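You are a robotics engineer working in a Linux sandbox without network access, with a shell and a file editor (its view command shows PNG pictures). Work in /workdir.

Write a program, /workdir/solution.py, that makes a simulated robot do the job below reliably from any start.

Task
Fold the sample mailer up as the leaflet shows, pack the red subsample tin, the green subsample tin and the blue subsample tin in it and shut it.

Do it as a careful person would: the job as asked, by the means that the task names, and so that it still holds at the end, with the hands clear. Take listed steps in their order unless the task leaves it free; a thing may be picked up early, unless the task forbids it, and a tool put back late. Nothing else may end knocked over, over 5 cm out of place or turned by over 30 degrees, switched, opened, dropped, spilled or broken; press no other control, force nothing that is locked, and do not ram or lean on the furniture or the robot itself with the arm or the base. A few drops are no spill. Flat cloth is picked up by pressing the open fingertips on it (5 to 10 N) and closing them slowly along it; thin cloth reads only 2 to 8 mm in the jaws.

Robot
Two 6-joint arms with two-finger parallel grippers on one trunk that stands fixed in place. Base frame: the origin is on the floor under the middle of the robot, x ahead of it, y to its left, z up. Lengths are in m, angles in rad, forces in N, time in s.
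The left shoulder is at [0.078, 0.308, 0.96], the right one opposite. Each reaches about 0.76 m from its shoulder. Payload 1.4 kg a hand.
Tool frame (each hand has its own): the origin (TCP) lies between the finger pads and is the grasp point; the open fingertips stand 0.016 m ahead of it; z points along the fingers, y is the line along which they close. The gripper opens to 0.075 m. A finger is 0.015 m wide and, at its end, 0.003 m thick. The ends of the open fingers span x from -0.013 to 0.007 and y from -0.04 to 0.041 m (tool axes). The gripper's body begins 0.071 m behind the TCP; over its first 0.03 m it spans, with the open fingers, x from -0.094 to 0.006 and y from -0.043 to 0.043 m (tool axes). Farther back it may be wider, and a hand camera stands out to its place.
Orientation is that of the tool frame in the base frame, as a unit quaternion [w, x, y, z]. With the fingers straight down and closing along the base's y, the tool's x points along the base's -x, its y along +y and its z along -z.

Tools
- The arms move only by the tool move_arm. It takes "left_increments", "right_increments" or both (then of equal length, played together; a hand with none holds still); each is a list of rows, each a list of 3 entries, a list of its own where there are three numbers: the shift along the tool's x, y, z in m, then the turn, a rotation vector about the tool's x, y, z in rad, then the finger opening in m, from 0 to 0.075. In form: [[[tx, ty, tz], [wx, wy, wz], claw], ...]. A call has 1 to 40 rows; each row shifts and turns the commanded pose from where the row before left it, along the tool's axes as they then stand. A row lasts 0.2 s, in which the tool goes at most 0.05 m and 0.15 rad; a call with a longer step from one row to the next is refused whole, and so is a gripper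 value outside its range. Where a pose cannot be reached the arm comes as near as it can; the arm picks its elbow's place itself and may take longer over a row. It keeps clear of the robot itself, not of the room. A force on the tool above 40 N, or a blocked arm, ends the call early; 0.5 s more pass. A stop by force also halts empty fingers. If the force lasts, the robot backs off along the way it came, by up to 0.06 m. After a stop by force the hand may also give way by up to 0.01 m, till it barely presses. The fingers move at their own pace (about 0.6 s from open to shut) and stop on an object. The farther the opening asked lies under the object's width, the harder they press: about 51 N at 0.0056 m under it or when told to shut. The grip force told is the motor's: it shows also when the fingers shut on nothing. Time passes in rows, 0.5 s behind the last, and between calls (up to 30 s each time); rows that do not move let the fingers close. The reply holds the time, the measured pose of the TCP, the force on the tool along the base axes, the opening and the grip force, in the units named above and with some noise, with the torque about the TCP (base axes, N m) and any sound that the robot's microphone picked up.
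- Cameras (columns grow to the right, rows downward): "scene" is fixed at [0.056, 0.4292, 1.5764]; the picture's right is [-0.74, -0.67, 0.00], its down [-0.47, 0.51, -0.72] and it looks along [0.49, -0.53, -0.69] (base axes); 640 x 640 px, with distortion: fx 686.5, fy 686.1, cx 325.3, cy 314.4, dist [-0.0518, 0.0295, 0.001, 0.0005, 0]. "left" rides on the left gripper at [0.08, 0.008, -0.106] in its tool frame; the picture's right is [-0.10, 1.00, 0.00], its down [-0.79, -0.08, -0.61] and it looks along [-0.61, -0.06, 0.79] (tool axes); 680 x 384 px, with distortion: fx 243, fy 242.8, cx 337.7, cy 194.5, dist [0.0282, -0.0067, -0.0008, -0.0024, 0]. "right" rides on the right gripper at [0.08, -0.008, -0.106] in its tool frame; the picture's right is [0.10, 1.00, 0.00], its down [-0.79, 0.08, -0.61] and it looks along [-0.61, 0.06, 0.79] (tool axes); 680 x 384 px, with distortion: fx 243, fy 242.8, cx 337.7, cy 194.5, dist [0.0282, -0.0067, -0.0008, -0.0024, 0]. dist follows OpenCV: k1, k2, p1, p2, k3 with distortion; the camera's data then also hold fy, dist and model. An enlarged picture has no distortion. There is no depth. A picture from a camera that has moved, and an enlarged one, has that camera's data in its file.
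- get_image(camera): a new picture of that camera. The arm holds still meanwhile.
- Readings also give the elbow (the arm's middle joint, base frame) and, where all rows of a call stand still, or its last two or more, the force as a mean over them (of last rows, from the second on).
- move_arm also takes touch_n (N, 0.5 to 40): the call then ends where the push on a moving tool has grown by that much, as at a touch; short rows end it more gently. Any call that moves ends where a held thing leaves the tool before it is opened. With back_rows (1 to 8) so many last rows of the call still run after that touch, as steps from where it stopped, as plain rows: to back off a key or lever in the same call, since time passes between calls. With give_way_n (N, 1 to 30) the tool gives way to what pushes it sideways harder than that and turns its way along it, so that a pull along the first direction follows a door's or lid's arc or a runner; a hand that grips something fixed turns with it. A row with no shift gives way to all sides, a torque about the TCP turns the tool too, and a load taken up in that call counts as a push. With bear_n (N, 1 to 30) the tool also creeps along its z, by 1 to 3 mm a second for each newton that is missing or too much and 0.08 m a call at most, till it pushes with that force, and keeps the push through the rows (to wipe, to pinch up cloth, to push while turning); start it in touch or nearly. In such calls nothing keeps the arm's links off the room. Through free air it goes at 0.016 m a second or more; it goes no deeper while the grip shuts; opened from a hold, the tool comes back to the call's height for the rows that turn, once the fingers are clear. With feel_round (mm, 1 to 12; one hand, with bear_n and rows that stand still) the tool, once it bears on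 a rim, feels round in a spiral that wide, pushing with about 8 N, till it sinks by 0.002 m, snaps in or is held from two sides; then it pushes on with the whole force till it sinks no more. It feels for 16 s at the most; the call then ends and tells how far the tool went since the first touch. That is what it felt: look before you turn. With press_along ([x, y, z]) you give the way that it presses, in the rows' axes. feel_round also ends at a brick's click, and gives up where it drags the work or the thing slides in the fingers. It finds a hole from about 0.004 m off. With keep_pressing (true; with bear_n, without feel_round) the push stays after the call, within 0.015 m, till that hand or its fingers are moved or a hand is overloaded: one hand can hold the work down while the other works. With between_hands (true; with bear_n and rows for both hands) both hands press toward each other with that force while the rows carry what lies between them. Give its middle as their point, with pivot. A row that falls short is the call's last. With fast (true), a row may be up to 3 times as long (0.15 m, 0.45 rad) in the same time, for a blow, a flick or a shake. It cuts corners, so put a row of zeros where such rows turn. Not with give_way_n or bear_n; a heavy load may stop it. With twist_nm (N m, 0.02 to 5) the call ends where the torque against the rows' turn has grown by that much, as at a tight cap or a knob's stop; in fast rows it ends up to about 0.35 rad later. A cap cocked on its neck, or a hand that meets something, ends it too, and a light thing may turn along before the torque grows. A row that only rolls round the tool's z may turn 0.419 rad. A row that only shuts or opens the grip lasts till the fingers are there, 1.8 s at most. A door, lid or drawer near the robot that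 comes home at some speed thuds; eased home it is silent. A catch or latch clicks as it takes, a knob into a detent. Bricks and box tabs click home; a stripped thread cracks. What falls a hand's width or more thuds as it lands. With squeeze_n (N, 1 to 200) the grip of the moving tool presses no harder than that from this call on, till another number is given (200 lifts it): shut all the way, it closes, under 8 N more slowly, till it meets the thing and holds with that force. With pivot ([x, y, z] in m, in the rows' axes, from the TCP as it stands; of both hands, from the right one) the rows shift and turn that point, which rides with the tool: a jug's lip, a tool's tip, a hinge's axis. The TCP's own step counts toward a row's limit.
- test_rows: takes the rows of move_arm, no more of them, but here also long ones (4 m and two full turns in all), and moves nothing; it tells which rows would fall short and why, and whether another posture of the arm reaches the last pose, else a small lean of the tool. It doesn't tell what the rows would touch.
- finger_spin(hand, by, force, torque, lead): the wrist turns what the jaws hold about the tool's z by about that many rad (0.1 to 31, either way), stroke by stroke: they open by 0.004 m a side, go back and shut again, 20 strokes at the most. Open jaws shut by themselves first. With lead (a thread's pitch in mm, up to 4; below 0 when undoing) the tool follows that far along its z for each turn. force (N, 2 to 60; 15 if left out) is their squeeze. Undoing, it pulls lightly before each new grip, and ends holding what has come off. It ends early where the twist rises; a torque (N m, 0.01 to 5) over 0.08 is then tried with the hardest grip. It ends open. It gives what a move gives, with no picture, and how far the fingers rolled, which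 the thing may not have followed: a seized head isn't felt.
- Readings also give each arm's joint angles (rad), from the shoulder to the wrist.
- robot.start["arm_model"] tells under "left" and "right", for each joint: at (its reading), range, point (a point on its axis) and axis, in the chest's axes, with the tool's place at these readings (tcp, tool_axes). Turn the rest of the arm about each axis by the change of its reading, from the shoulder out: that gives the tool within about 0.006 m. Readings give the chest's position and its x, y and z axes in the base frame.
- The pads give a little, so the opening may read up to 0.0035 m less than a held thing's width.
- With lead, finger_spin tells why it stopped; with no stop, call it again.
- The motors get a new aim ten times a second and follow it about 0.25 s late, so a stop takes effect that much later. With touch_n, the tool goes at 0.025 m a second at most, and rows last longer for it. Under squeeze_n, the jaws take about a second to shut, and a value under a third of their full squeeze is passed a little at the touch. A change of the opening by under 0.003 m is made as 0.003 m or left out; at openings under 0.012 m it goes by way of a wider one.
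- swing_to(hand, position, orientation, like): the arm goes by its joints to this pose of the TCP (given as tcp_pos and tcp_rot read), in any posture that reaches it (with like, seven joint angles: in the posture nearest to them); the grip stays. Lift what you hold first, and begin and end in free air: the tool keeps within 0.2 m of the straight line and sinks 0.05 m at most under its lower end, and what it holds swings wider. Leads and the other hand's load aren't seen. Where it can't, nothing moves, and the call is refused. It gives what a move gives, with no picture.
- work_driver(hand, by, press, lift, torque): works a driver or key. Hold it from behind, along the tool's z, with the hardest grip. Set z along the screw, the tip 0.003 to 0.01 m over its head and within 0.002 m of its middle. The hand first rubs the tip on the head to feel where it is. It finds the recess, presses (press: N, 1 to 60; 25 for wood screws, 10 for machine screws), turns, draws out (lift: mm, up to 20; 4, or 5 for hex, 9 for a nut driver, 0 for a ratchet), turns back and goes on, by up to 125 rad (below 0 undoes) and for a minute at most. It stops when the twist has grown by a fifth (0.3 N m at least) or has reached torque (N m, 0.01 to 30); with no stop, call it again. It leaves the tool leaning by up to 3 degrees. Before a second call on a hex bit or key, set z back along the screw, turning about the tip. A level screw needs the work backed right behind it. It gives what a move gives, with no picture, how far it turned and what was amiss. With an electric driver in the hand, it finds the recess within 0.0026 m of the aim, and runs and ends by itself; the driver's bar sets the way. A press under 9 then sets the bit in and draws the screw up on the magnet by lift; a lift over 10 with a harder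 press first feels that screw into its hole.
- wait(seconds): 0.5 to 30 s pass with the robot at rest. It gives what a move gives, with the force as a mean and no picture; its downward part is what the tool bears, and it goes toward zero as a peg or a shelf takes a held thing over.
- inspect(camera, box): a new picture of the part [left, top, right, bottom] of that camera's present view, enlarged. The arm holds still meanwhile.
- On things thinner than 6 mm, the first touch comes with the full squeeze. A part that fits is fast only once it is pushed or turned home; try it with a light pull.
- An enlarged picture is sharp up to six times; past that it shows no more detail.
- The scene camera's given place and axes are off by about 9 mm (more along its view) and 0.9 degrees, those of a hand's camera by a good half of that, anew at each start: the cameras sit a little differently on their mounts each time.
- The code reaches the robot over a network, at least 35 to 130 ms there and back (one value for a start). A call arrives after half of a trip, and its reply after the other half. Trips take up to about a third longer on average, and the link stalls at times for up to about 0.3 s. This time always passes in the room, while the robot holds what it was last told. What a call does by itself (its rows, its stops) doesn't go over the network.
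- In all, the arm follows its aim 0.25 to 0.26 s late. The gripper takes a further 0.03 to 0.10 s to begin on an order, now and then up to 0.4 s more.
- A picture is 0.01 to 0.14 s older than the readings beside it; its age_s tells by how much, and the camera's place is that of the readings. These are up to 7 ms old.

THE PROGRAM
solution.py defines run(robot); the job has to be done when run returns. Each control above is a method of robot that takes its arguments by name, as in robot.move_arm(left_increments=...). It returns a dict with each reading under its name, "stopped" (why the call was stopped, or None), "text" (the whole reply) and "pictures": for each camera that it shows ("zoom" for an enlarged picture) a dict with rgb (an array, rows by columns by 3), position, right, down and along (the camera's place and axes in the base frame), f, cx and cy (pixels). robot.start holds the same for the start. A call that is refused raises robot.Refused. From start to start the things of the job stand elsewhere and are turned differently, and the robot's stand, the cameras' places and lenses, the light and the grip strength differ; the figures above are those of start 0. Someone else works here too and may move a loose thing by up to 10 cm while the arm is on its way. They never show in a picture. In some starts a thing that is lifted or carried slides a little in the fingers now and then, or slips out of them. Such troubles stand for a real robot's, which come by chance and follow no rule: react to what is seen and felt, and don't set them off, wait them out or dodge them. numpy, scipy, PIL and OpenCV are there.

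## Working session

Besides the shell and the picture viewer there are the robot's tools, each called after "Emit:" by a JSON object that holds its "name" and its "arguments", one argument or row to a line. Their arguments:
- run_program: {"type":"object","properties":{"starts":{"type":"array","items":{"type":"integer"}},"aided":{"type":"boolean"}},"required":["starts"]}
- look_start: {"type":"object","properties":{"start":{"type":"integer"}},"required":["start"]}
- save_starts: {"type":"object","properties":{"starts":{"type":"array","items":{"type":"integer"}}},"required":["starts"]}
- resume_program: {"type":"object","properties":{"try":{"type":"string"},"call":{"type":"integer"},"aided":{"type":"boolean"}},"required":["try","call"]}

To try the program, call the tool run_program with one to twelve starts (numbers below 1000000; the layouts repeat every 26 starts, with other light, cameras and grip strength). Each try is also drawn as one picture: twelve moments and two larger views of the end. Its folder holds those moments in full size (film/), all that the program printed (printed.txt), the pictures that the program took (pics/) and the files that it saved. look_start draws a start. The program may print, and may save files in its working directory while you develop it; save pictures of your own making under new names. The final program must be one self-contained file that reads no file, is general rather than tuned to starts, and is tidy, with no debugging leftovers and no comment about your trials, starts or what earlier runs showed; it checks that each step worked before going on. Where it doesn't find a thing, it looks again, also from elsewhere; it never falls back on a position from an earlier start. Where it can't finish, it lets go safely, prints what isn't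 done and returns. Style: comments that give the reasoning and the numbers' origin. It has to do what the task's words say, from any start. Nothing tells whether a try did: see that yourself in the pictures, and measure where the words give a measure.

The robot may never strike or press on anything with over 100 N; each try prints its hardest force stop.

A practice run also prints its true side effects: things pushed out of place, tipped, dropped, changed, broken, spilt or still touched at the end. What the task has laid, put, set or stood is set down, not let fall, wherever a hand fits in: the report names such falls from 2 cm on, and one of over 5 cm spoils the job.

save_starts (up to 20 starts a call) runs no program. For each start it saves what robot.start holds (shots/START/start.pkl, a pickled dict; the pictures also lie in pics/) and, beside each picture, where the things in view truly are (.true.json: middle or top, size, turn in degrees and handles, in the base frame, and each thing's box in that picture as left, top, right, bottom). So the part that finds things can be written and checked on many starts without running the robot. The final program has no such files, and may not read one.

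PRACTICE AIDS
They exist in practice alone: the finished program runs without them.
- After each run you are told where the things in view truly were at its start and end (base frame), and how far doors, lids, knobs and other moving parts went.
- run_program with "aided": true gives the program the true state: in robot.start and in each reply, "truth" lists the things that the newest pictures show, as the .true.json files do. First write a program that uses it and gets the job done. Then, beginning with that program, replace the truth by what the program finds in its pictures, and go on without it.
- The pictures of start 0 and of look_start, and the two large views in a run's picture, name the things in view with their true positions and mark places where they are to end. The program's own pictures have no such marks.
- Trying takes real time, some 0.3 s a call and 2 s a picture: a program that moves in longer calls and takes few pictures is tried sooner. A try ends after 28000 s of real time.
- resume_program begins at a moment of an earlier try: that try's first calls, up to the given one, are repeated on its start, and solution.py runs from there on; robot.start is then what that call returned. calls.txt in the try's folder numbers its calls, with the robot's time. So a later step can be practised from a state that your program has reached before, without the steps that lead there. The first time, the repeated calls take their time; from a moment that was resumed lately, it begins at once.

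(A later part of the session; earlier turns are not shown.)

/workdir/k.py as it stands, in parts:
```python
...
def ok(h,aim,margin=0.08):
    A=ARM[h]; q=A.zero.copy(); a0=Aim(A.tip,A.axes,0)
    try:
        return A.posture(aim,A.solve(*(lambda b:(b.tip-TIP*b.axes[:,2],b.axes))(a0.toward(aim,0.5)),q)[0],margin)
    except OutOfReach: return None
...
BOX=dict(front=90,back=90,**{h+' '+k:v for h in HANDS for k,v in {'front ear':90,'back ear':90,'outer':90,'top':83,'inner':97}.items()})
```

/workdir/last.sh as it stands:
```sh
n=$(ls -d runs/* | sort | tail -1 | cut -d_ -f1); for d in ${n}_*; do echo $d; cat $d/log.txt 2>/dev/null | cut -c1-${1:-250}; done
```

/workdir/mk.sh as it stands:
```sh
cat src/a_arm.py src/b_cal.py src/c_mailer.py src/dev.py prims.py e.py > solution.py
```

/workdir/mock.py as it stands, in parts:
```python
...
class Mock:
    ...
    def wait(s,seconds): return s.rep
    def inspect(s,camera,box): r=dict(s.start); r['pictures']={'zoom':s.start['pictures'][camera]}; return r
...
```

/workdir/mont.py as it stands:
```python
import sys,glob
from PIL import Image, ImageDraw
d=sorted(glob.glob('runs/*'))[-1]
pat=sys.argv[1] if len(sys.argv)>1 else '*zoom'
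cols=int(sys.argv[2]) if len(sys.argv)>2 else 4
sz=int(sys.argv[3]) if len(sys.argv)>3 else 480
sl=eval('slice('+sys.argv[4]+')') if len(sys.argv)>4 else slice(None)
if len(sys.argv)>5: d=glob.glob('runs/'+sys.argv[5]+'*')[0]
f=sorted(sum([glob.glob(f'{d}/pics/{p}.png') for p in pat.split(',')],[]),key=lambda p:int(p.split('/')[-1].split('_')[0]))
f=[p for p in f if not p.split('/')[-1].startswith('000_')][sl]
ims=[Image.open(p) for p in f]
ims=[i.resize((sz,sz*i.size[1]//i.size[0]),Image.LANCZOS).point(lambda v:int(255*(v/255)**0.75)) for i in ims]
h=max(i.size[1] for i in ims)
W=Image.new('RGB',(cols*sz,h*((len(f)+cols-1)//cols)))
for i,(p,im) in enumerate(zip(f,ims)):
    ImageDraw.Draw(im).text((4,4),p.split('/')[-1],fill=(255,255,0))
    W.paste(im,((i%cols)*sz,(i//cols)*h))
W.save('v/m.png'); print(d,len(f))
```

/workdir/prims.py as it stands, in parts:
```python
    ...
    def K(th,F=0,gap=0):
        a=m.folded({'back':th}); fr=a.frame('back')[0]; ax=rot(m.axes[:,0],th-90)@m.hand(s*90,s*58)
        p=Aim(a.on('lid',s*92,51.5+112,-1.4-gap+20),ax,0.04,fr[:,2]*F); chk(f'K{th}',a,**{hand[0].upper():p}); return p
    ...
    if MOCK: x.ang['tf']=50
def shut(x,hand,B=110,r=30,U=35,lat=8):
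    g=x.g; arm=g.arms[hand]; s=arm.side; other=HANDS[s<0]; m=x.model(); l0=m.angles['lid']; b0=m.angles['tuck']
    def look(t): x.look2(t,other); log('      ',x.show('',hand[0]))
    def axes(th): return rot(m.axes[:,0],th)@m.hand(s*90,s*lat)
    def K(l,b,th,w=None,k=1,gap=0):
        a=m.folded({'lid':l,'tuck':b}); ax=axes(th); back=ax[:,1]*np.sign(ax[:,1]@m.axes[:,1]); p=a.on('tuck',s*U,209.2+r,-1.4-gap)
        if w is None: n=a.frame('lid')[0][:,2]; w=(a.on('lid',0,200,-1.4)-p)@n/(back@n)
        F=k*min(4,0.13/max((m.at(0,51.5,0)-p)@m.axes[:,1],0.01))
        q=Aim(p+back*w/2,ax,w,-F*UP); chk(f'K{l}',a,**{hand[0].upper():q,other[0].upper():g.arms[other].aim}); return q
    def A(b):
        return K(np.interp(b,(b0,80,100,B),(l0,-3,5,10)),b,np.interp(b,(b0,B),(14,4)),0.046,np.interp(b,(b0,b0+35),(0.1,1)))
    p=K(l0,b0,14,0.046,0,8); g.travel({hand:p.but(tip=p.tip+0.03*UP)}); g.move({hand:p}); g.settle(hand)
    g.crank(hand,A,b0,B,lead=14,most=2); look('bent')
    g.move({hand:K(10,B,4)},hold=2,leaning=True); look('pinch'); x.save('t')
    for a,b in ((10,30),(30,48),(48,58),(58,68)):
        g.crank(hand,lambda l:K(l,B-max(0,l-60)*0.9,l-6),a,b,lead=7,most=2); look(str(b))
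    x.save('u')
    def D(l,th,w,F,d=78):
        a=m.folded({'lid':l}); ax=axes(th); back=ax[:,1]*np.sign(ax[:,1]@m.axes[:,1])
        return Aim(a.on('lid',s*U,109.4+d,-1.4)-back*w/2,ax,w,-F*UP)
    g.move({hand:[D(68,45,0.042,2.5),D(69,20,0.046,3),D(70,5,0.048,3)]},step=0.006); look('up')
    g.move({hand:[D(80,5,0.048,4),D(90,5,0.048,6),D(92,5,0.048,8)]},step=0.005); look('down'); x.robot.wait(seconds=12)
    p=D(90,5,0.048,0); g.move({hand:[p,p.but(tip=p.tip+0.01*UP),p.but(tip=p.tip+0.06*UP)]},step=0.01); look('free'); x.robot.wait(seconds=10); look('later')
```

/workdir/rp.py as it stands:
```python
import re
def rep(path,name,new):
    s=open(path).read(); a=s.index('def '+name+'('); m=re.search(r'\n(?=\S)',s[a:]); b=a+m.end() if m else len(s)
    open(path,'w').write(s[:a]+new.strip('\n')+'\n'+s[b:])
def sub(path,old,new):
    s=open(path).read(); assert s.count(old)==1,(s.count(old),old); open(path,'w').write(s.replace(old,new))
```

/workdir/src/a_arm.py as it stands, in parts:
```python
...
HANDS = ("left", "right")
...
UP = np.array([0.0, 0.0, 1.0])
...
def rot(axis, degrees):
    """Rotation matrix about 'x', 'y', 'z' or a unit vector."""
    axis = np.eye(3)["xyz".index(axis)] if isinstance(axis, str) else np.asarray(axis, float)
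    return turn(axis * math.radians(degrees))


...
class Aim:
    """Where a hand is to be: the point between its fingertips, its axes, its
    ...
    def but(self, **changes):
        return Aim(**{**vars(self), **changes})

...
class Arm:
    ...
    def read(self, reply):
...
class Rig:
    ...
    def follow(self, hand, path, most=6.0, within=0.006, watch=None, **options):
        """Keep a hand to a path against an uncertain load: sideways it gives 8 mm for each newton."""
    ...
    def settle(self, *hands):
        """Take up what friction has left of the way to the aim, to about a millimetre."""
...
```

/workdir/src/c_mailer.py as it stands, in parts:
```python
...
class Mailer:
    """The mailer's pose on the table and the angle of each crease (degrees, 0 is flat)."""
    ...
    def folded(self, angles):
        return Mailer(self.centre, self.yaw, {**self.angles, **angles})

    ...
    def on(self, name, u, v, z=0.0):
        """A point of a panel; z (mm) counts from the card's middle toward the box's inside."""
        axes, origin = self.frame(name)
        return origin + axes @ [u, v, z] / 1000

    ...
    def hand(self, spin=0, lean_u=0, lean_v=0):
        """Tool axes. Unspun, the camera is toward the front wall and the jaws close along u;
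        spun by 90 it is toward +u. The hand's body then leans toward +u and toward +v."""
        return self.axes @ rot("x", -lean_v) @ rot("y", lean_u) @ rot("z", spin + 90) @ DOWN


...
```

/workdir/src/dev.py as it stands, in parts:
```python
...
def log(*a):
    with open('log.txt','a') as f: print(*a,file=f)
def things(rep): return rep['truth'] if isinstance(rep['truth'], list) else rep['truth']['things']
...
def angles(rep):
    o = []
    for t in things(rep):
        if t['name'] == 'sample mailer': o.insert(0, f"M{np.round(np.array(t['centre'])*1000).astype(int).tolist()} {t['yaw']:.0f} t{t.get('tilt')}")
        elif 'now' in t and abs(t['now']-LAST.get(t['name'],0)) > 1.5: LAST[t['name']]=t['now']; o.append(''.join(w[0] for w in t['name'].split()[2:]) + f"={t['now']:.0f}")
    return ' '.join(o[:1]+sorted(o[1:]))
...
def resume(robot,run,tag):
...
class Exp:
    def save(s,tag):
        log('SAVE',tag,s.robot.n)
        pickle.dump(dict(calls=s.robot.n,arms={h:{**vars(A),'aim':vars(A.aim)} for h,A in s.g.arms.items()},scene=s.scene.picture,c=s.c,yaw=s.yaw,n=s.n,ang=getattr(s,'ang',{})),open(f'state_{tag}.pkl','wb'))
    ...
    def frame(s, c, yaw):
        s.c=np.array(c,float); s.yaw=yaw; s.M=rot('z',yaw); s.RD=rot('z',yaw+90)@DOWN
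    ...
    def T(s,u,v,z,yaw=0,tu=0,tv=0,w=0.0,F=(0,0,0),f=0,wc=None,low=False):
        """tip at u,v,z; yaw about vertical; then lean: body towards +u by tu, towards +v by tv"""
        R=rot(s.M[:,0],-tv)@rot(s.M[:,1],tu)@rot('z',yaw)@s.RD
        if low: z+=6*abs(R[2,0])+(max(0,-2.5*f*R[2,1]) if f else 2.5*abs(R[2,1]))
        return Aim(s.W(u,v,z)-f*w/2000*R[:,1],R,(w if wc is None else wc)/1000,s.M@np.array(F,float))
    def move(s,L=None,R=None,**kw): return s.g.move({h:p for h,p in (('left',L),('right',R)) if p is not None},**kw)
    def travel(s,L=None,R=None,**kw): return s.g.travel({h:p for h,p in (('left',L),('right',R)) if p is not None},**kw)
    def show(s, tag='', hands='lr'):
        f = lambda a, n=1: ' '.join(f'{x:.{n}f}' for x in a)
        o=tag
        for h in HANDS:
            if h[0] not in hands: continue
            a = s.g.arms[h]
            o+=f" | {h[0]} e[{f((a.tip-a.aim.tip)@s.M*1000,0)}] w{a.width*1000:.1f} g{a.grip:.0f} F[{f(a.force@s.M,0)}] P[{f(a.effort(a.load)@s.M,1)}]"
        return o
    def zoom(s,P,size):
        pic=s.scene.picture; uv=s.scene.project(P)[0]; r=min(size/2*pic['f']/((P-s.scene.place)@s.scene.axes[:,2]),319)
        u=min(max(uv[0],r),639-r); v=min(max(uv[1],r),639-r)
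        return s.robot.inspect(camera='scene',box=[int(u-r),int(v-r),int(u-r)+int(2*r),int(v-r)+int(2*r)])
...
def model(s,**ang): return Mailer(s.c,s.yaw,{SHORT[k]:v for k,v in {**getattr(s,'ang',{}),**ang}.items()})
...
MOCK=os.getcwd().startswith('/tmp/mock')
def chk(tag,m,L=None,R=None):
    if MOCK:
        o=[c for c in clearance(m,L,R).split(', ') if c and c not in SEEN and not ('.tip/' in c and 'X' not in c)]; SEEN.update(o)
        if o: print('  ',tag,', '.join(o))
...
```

```bash
cd /workdir; cat > s1.py <<'EOF'
exec(open('k.py').read())
for c,yaw in (([0.44,-0.04,0.74],-97),([0.41,-0.02,0.74],-90)):
 m=Mailer(c,yaw,{**BOX})
 for h in HANDS:
  s=ARM[h].side; print(h,yaw)
  for lat in (0,10,20,35):
    o=[]
    for l,b,dz in [(-16,52,0.03),(-16,52,0),(-3,80,0),(10,110,0),(30,110,0),(60,110,0),(70,100,0)]:
      a=m.folded({'tuck':b,'lid':l}); T=[th for th in range(-10,70,4) if ok(h,Aim(a.on('tuck',s*40,209.2+30)+0.022*m.axes[:,1]+dz*UP,rot(m.axes[:,0],th)@m.hand(s*90,s*lat),0)) is not None]
      o.append(str(T[:1]+T[-1:]))
    print(f'  {lat:3}',' '.join(o))
EOF
python3 s1.py
```

```text
left -97
    0 [30, 66] [26, 66] [18, 66] [10, 66] [6, 66] [-2, 66] [-6, 66]
   10 [22, 66] [22, 66] [10, 66] [6, 66] [-2, 66] [-10, 66] [-10, 66]
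   20 [18, 66] [14, 66] [6, 66] [2, 66] [-6, 66] [-10, 66] [-10, 66]
   35 [10, 66] [10, 66] [-2, 66] [-6, 66] [-10, 66] [-10, 66] [-10, 66]
right -97
    0 [18, 66] [14, 66] [6, 66] [2, 66] [-6, 66] [-10, 66] [-10, 66]
   10 [10, 66] [6, 66] [2, 66] [-6, 66] [-10, 66] [-10, 66] [-10, 66]
   20 [6, 66] [2, 66] [-6, 66] [-10, 66] [-10, 66] [-10, 66] [-10, 66]
   35 [-2, 66] [-6, 66] [-10, 66] [-10, 66] [-10, 66] [-10, 66] [-10, 62]
left -90
    0 [22, 66] [18, 66] [10, 66] [2, 66] [-2, 66] [-10, 66] [-10, 66]
   10 [14, 66] [10, 66] [2, 66] [-2, 66] [-10, 66] [-10, 66] [-10, 66]
   20 [6, 66] [2, 66] [-6, 66] [-10, 66] [-10, 66] [-10, 66] [-10, 66]
   35 [-2, 66] [-6, 66] [-10, 66] [-10, 66] [-10, 66] [-10, 66] [-10, 62]
right -90
    0 [14, 66] [10, 66] [6, 66] [-2, 66] [-6, 66] [-10, 66] [-10, 66]
   10 [10, 66] [6, 66] [-2, 66] [-6, 66] [-10, 66] [-10, 66] [-10, 66]
   20 [6, 66] [2, 66] [-6, 66] [-10, 66] [-10, 66] [-10, 66] [-10, 66]
   35 [-2, 66] [-6, 66] [-10, 66] [-10, 66] [-10, 66] [-10, 62] [-10, 58]
```

```bash
cd /workdir; python3 - <<'EOF'
from rp import *
sub('prims.py',"U=35,lat=8)","U=35,lat=22)")
sub('prims.py',"np.interp(b,(b0,B),(14,4))","np.interp(b,(b0,B),(20,4))")
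sub('prims.py',"p=K(l0,b0,14,0.046,0,8)","p=K(l0,b0,20,0.046,0,8)")
sub('prims.py',"q=Aim(p+back*w/2,ax,w,-F*UP)","q=Aim(p+back*w/2-0.0022*ax[:,2],ax,w,-F*UP)")
EOF
sh mk.sh; python3 mock.py 15 | cut -c1-200
```

```text
   K-13.8 L.tip/tuck X1
   K-6.807194244604315 L.tip/tuck X0
   K10 L.tip/lid X8, L.tip/tuck X13
   K62.0 L.tip/tuck X12
   K64.0 L.tip/tuck X11
   K66.0 L.tip/lid X7, L.tip/tuck X10
   K68.0 L.tip/tuck X9
   K70.0 L.tip/tuck X8
   K72.0 L.tip/front X0, L.tip/lid X6, L.tip/tuck X7
   K74.0 L.tip/front X1, L.tip/tuck X6
15 ok 23 32
```

Emit:
{"name": "resume_program", "arguments": {
  "try": "088_start15",
  "call": 525,
  "aided": true
}}

```text
start 15: the program ran to its end; ended at 771 s after 44 calls; force stops 0; side effects: none; picture: runs/089_start15/film.png
truly, at the start (base frame, m): sample mailer middle [0.427, -0.042, 0.741], turned -97.0 degrees; subsample tin middle [0.498, 0.216, 0.749], turned -120.0 degrees; sample mailer inside top [0.431, -0.042, 0.743], turned -97.0 degrees; subsample tin middle [0.609, 0.157, 0.749], turned -179.0 degrees; subsample tin middle [0.563, -0.313, 0.749], turned -100.0 degrees; sample mailer left front ear middle [0.361, 0.079, 0.741], turned to -0.0 degrees (shut 90.0, open 0.0); sample mailer left inner wall middle [0.448, 0.144, 0.741], turned to -0.0 degrees (shut 90.0, open 0.0); sample mailer left wall top middle [0.445, 0.112, 0.741], turned to -0.0 degrees (shut 90.0, open 0.0); sample mailer left outer wall middle [0.441, 0.08, 0.741], turned to -0.0 degrees (shut 90.0, open 0.0); sample mailer right front ear middle [0.336, -0.144, 0.741], turned to -0.0 degrees (shut 90.0, open 0.0); sample mailer front wall middle [0.347, -0.032, 0.741], turned to 0.0 degrees (shut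 90.0, open 0.0); sample mailer right outer wall middle [0.413, -0.163, 0.741], turned to -0.0 degrees (shut 90.0, open 0.0); sample mailer left back ear middle [0.518, 0.061, 0.741], turned to 0.0 degrees (shut 90.0, open 0.0); sample mailer right wall top middle [0.409, -0.195, 0.741], turned to -0.0 degrees (shut 90.0, open 0.0); sample mailer right inner wall middle [0.406, -0.227, 0.741], turned to -0.0 degrees (shut 90.0, open 0.0); sample mailer right back ear middle [0.493, -0.162, 0.741], turned to 0.0 degrees (shut 90.0, open 0.0)
truly, at the end (base frame, m): sample mailer middle [0.476, -0.065, 0.741], turned -109.0 degrees; subsample tin middle [0.485, -0.018, 0.752], turned 143.0 degrees; subsample tin middle [0.474, -0.059, 0.752], turned 79.0 degrees; subsample tin middle [0.454, -0.11, 0.752], turned -28.0 degrees; sample mailer tuck flap middle [0.451, -0.057, 0.887], turned to 54.5 degrees (shut 90.0, open 0.0); sample mailer right wall top middle [0.447, -0.151, 0.8], turned to 83.3 degrees (shut 90.0, open 0.0); sample mailer right outer wall middle [0.446, -0.154, 0.771], turned to 89.6 degrees (shut 90.0, open 0.0); sample mailer right inner wall middle [0.448, -0.147, 0.772], turned to 95.9 degrees (shut 90.0, open 0.0); sample mailer right back ear middle [0.474, -0.16, 0.769], turned to 89.5 degrees (shut 90.0, open 0.0); sample mailer right lid wing middle [0.457, -0.142, 0.832], turned to 100.3 degrees (shut 90.0, open 0.0); sample mailer left lid wing middle [0.508, 0.008, 0.832], turned to 95.1 degrees (shut 90.0, open 0.0); sample mailer front wall middle [0.428, -0.049, 0.77], turned to 90.6 degrees (shut 90.0, open 0.0); sample mailer left wall top middle [0.505, 0.02, 0.8], turned to 81.5 degrees (shut 90.0, open 0.0); sample mailer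 lid middle [0.499, -0.073, 0.842], turned to 29.9 degrees (shut 90.0, open 0.0); sample mailer left front ear middle [0.478, 0.029, 0.769], turned to 89.5 degrees (shut 90.0, open 0.0); sample mailer left inner wall middle [0.504, 0.016, 0.772], turned to 97.7 degrees (shut 90.0, open 0.0)
truly, parts that move: sample mailer left front ear turns from 90 (shut) to 0 (open) degrees: -0 at the start, -0 to 89.5 on the way, 89.5 at the end; sample mailer left inner wall turns from 90 (shut) to 0 (open) degrees: -0 at the start, -0 to 97.7 on the way, 97.7 at the end; sample mailer left wall top turns from 90 (shut) to 0 (open) degrees: -0 at the start, -0 to 81.7 on the way, 81.5 at the end; sample mailer left outer wall turns from 90 (shut) to 0 (open) degrees: -0 at the start, -0 to 89.6 on the way, 89.6 at the end; sample mailer right front ear turns from 90 (shut) to 0 (open) degrees: -0 at the start, -0 to 89.5 on the way, 89.5 at the end; sample mailer front wall turns from 90 (shut) to 0 (open) degrees: 0 at the start, 0 to 91.3 on the way, 90.6 at the end; sample mailer right outer wall turns from 90 (shut) to 0 (open) degrees: -0 at the start, -0 to 89.6 on the way, 89.6 at the end; sample mailer left back ear turns from 90 (shut) to 0 (open) degrees: 0 at the start, 0 to 89.5 on the way, 89.5 at the end
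```

```bash
cd /workdir; sh last.sh; python3 mont.py '*zoom' 5 360 2,None,2
```

```text
runs/089_start15
free | l e[-2 -1 4] w40.0 g0 F[1 5 -1] P[0.0 0.0 0.0] | r e[1 -1 -0] w75.0 g0 F[1 -4 -0] P[0.0 0.0 0.0] | M[438, -45, 741] -97 t0 l=-14 lbe=89 liw=98 llw=95 lwt=82 rbe=89 riw=96 rlw=100 row=90 rwt=83 tf=52
SAVE s2 530
bent | r e[1 3 0] w75.0 g0 F[2 -4 0] P[0.0 0.0 0.0] | l=13 tf=90 rlw=100 llw=95 M[438, -45, 741] -97
        | l e[-2 -12 -3] w46.1 g0 F[-4 -9 1] P[0.8 1.8 -2.5]
pinch | r e[1 3 0] w75.0 g0 F[2 -5 1] P[0.0 0.0 0.0] | l=13 tf=95 rlw=100 llw=95 M[438, -45, 741] -97
        | l e[-3 -6 1] w30.6 g2 F[2 7 5] P[0.6 1.7 -2.6]
SAVE t 542
30 | r e[0 3 0] w75.0 g0 F[2 -5 1] P[0.0 0.0 0.0] | l=28 tf=87 rlw=100 llw=95 M[445, -49, 741] -98
        | l e[-1 -3 4] w30.2 g0 F[1 4 3] P[0.2 1.4 -3.6]
48 | r e[0 3 0] w75.0 g0 F[2 -4 0] P[0.0 0.0 0.0] | l=52 tf=76 rlw=100 llw=95 M[449, -52, 741] -100
        | l e[-0 -6 -4] w30.2 g0 F[3 3 -0] P[0.7 1.7 -2.4]
58 | r e[-0 3 0] w75.0 g0 F[1 -3 1] P[0.0 0.0 0.0] | l=57 tf=75 llw=95 M[454, -53, 741] -102
        | l e[-2 -9 -10] w30.2 g0 F[1 1 4] P[1.1 1.5 -2.2]
68 | r e[0 3 0] w75.0 g0 F[1 -3 2] P[0.0 0.0 0.0] | l=52 tf=73 llw=95 M[457, -54, 741] -102
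        | l e[-3 -5 -5] w30.2 g0 F[1 -1 4] P[-0.4 2.0 -1.7]
SAVE u 556
up | r e[0 4 1] w75.0 g0 F[1 -3 0] P[0.0 0.0 0.0] | l=45 tf=55 rlw=100 llw=95 M[476, -65, 741] -109
        | l e[-5 -7 -7] w48.1 g0 F[-3 -6 2] P[0.0 0.0 -3.0]
down | r e[0 4 1] w75.0 g0 F[2 -3 1] P[0.0 0.0 0.0] | tf=54 rlw=100 llw=95 M[476, -65, 741] -109
        | l e[-21 -27 -28] w48.1 g0 F[-0 1 2] P[0.0 0.0 -8.0]
free | r e[-1 5 1] w75.0 g0 F[1 -2 2] P[0.0 0.0 0.0] | l=30 tf=54 rlw=100 llw=95 M[476, -65, 741] -109
        | l e[-2 2 1] w48.1 g0 F[1 -0 -3] P[0.0 0.0 0.0]
later | r e[-1 5 1] w75.0 g0 F[1 -2 2] P[0.0 0.0 0.0] | l=30 tf=54 rlw=100 llw=95 M[476, -65, 741] -109
        | l e[-2 2 1] w48.1 g0 F[1 -0 -3] P[0.0 0.0 0.0]
SAVE v 569
runs/089_start15 10
```

View /workdir/v/m.png

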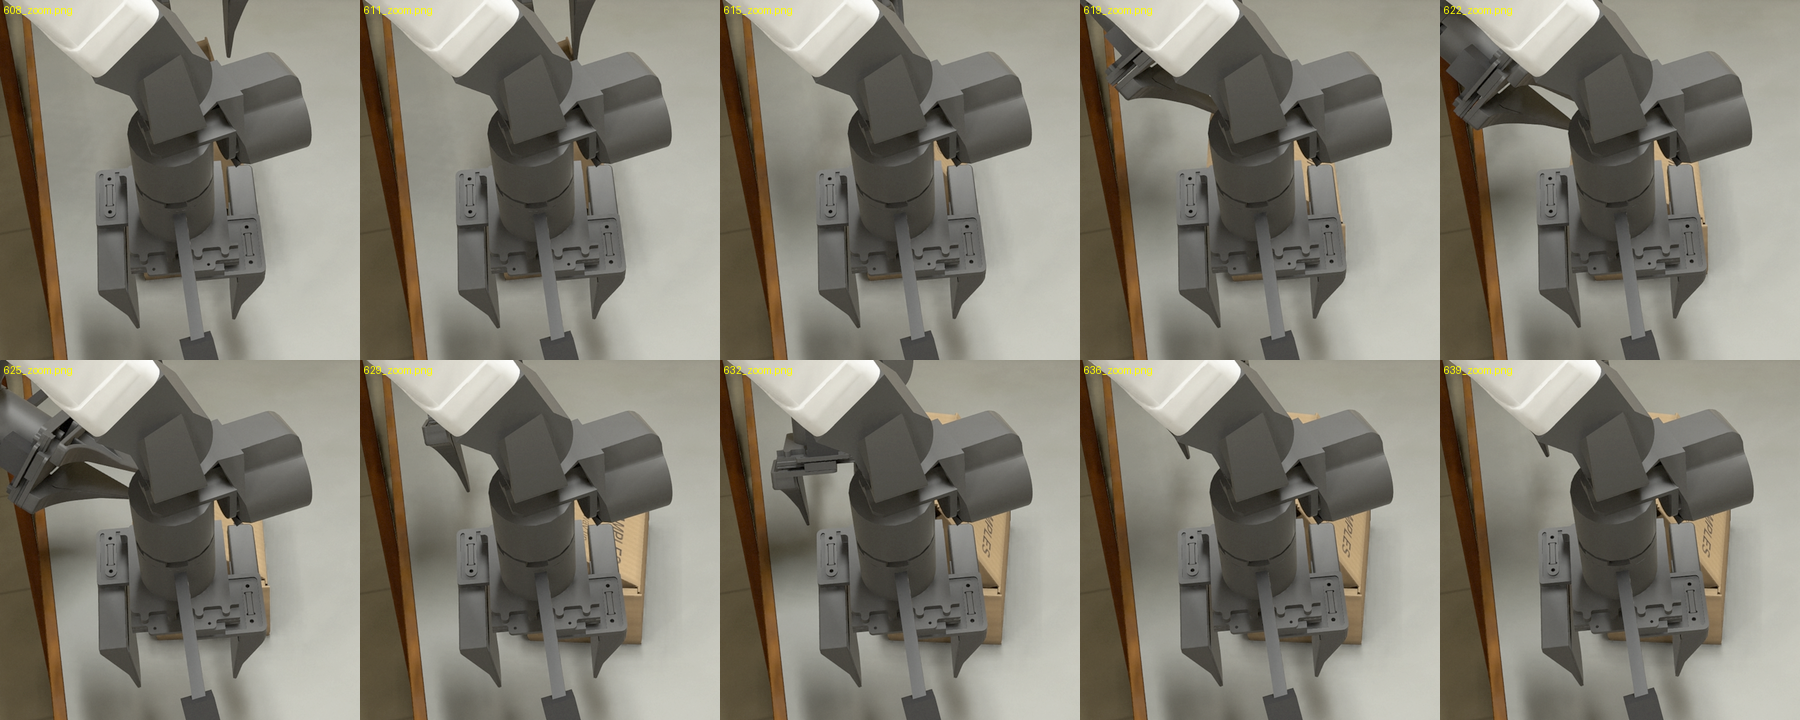

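```bash
cd /workdir; ls runs/089*/pics | grep png | tr '\n' ' '; python3 - <<'EOF'
from PIL import Image
import glob
f=sorted(glob.glob('runs/089*/pics/*zoom.png')); f=[p for p in f if Image.open(p).size[1]<600][:6]
W=Image.new('RGB',(1800,680))
for i,p in enumerate(f):
    im=Image.open(p); W.paste(im.resize((600,338)).point(lambda v:int(255*(v/255)**0.7)),(i%3*600,i//3*340))
W.save('v/m.png'); print(f)
EOF
```

```text
595_zoom.png 600_zoom.png 608_zoom.png 609_zoom.png 611_zoom.png 612_zoom.png 615_zoom.png 616_zoom.png 619_zoom.png 620_zoom.png 622_zoom.png 623_zoom.png 625_zoom.png 626_zoom.png 629_zoom.png 630_zoom.png 632_zoom.png 633_zoom.png 636_zoom.png 637_zoom.png 639_zoom.png 640_zoom.png ['runs/089_start15/pics/595_zoom.png', 'runs/089_start15/pics/609_zoom.png', 'runs/089_start15/pics/612_zoom.png', 'runs/089_start15/pics/616_zoom.png', 'runs/089_start15/pics/620_zoom.png', 'runs/089_start15/pics/623_zoom.png']
```

View /workdir/v/m.png

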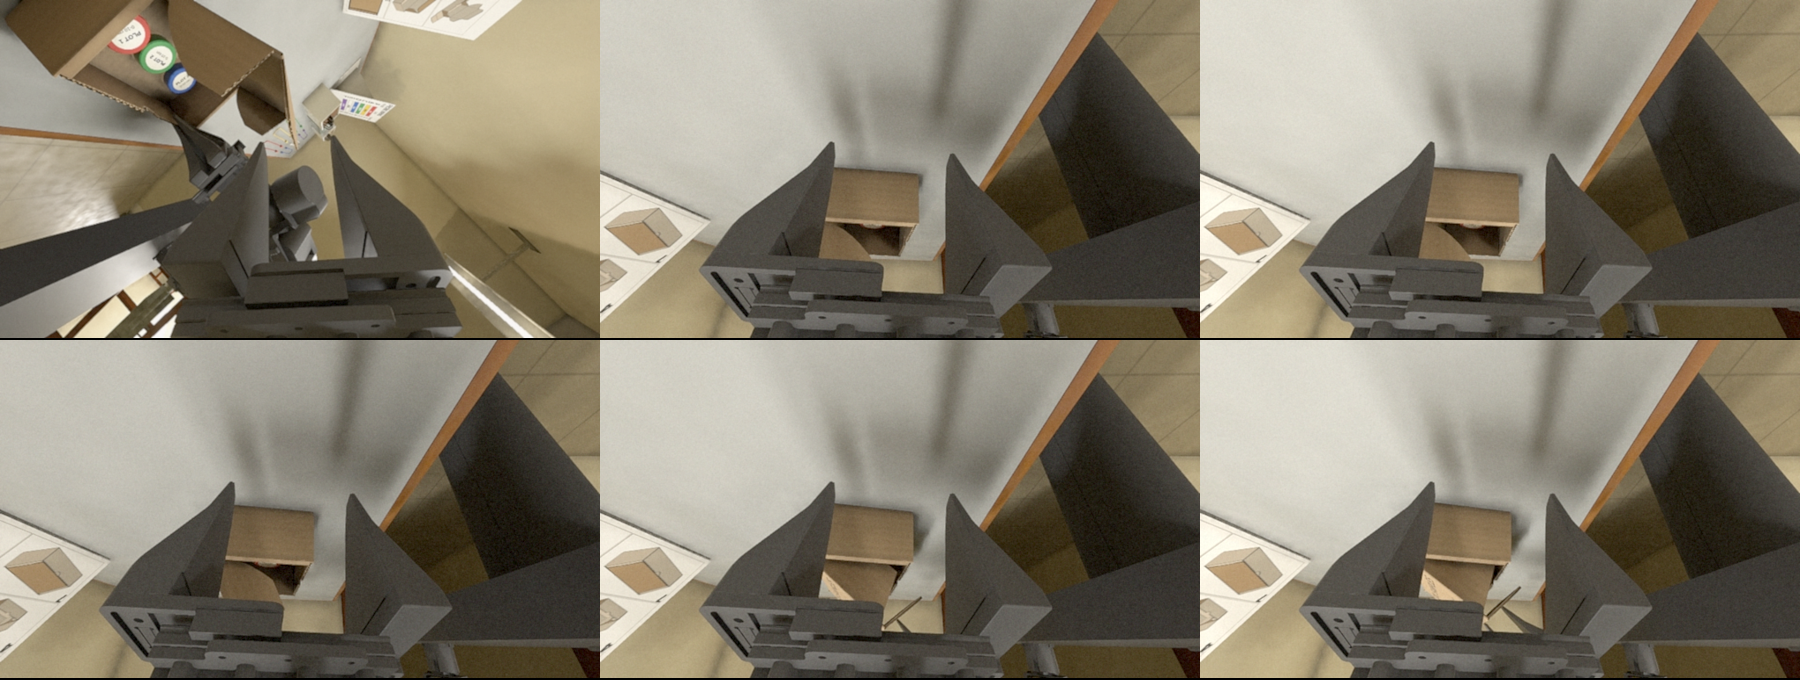

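```bash
cd /workdir; python3 - <<'EOF'
from rp import *
rep('prims.py','shut','''def shut(x,hand,B=113,r=28,U=30,lat=20):
    g=x.g; arm=g.arms[hand]; s=arm.side; other=HANDS[s<0]; m=x.model(); l0=m.angles['lid']; b0=m.angles['tuck']
    def look(t):
        q=x.robot.inspect(camera=other,box=[200,0,480,230]); a={} if MOCK else {''.join(w[0] for w in t['name'].split()[2:]):t['now'] for t in things(q) if 'now' in t}
        log(x.show(t,hand[0]),'|',' '.join(f"{k}={a[k]:.0f}" for k in ('l','tf') if k in a),angles(q).split(' t')[0])
    def axes(th): return rot(m.axes[:,0],th)@m.hand(s*90,s*lat)
    def K(l,b,th,w=None,k=1,gap=0):
        a=m.folded({'lid':l,'tuck':b}); ax=axes(th); back=ax[:,1]*np.sign(ax[:,1]@m.axes[:,1]); p=a.on('tuck',s*U,209.2+r,-1.4-gap)
        if w is None: n=a.frame('lid')[0][:,2]; w=(a.on('lid',0,200,-1.4)-p)@n/(back@n)
        F=k*np.interp(l,(20,34),(4.6,3))*rot(m.axes[:,0],np.interp(l,(-15,0,20,34),(0,0,18,8)))@-UP
        q=Aim(p+back*w/2-0.001*ax[:,2],ax,w,F); chk(f'K{l}',a,**{hand[0].upper():q,other[0].upper():g.arms[other].aim}); return q
    def A(b):
        return K(np.interp(b,(b0,80,100,B),(l0,-2,9,17)),b,np.interp(b,(b0,B),(20,0)),0.042,np.interp(b,(b0,b0+35),(0.1,1)))
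    p=K(l0,b0,20,0.042,0,8); g.travel({hand:p.but(tip=p.tip+0.03*UP)}); g.move({hand:p}); g.settle(hand); look('at')
    for bs in ((65,80),(90,100),(107,B)):
        g.follow(hand,[A(b) for b in bs],most=3.5,within=0.003,step=0.006); look(f'bent {bs[-1]}')
    x.save('t'); W=K(30,B,-3).opening
    g.follow(hand,[K(22,B,-3,W+0.002),K(29,B,-3,W)],most=3.5,within=0.003,step=0.006); look('pinch')
    for ls in ((36,44),(51,57),(62,67)):
        g.follow(hand,[K(l,B-max(0,l-62)*0.9,l-33,W) for l in ls],most=2,within=0.004,step=0.006); look(str(ls[-1]))
    x.save('u')
    def D(l,th,w,F,d=73):
        a=m.folded({'lid':l}); ax=axes(th); back=ax[:,1]*np.sign(ax[:,1]@m.axes[:,1])
        return Aim(a.on('lid',s*U,109.4+d,-1.4)-back*w/2,ax,w,-F*UP)
    g.move({hand:[D(68,25,0.039,2.5),D(70,12,0.045,3),D(72,5,0.048,3)]},step=0.006); look('up')
    g.move({hand:[D(80,5,0.048,4),D(90,5,0.048,6),D(92,5,0.048,8)]},step=0.005); look('down'); x.robot.wait(seconds=12)
    p=D(90,5,0.048,0); g.move({hand:[p,p.but(tip=p.tip+0.01*UP),p.but(tip=p.tip+0.06*UP)]},step=0.01); look('free'); x.robot.wait(seconds=10); look('later')
''')
EOF
cat > e.py <<'EOF'
def run(robot):
    x=resume(robot,'089','s2'); x.move(R=x.T(200,-20,130,90,22,0,75)); x.travel(R=Aim(x.W(175,-10,150),rot(UP,-6)@x.model().hand(90,68),0.075)); x.save('s3'); shut(x,'left'); x.save('v')
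EOF
sh mk.sh; python3 mock.py 15 | cut -c1-200 | tail -3
cat > hm.py <<'EOF'
import sys,glob
from PIL import Image, ImageDraw
d=sorted(glob.glob('runs/*'))[-1]; cols=int(sys.argv[1]); sz=int(sys.argv[2]); sl=eval('slice('+sys.argv[3]+')') if len(sys.argv)>3 else slice(None)
f=[p for p in sorted(glob.glob(d+'/pics/*zoom.png')) if Image.open(p).size[1]<600][sl]; h=sz*384//680
W=Image.new('RGB',(cols*sz,h*((len(f)+cols-1)//cols)))
for i,p in enumerate(f):
    im=Image.open(p).resize((sz,h),Image.LANCZOS).point(lambda v:int(255*(v/255)**0.7)); ImageDraw.Draw(im).text((4,4),p.split('/')[-1],fill=(255,0,0)); W.paste(im,(i%cols*sz,i//cols*h))
W.save('v/m.png')
EOF
```

```text
   K22 L.tip/tuck X27
   K29 L.tip/tuck X28
15 ok 48 51
```

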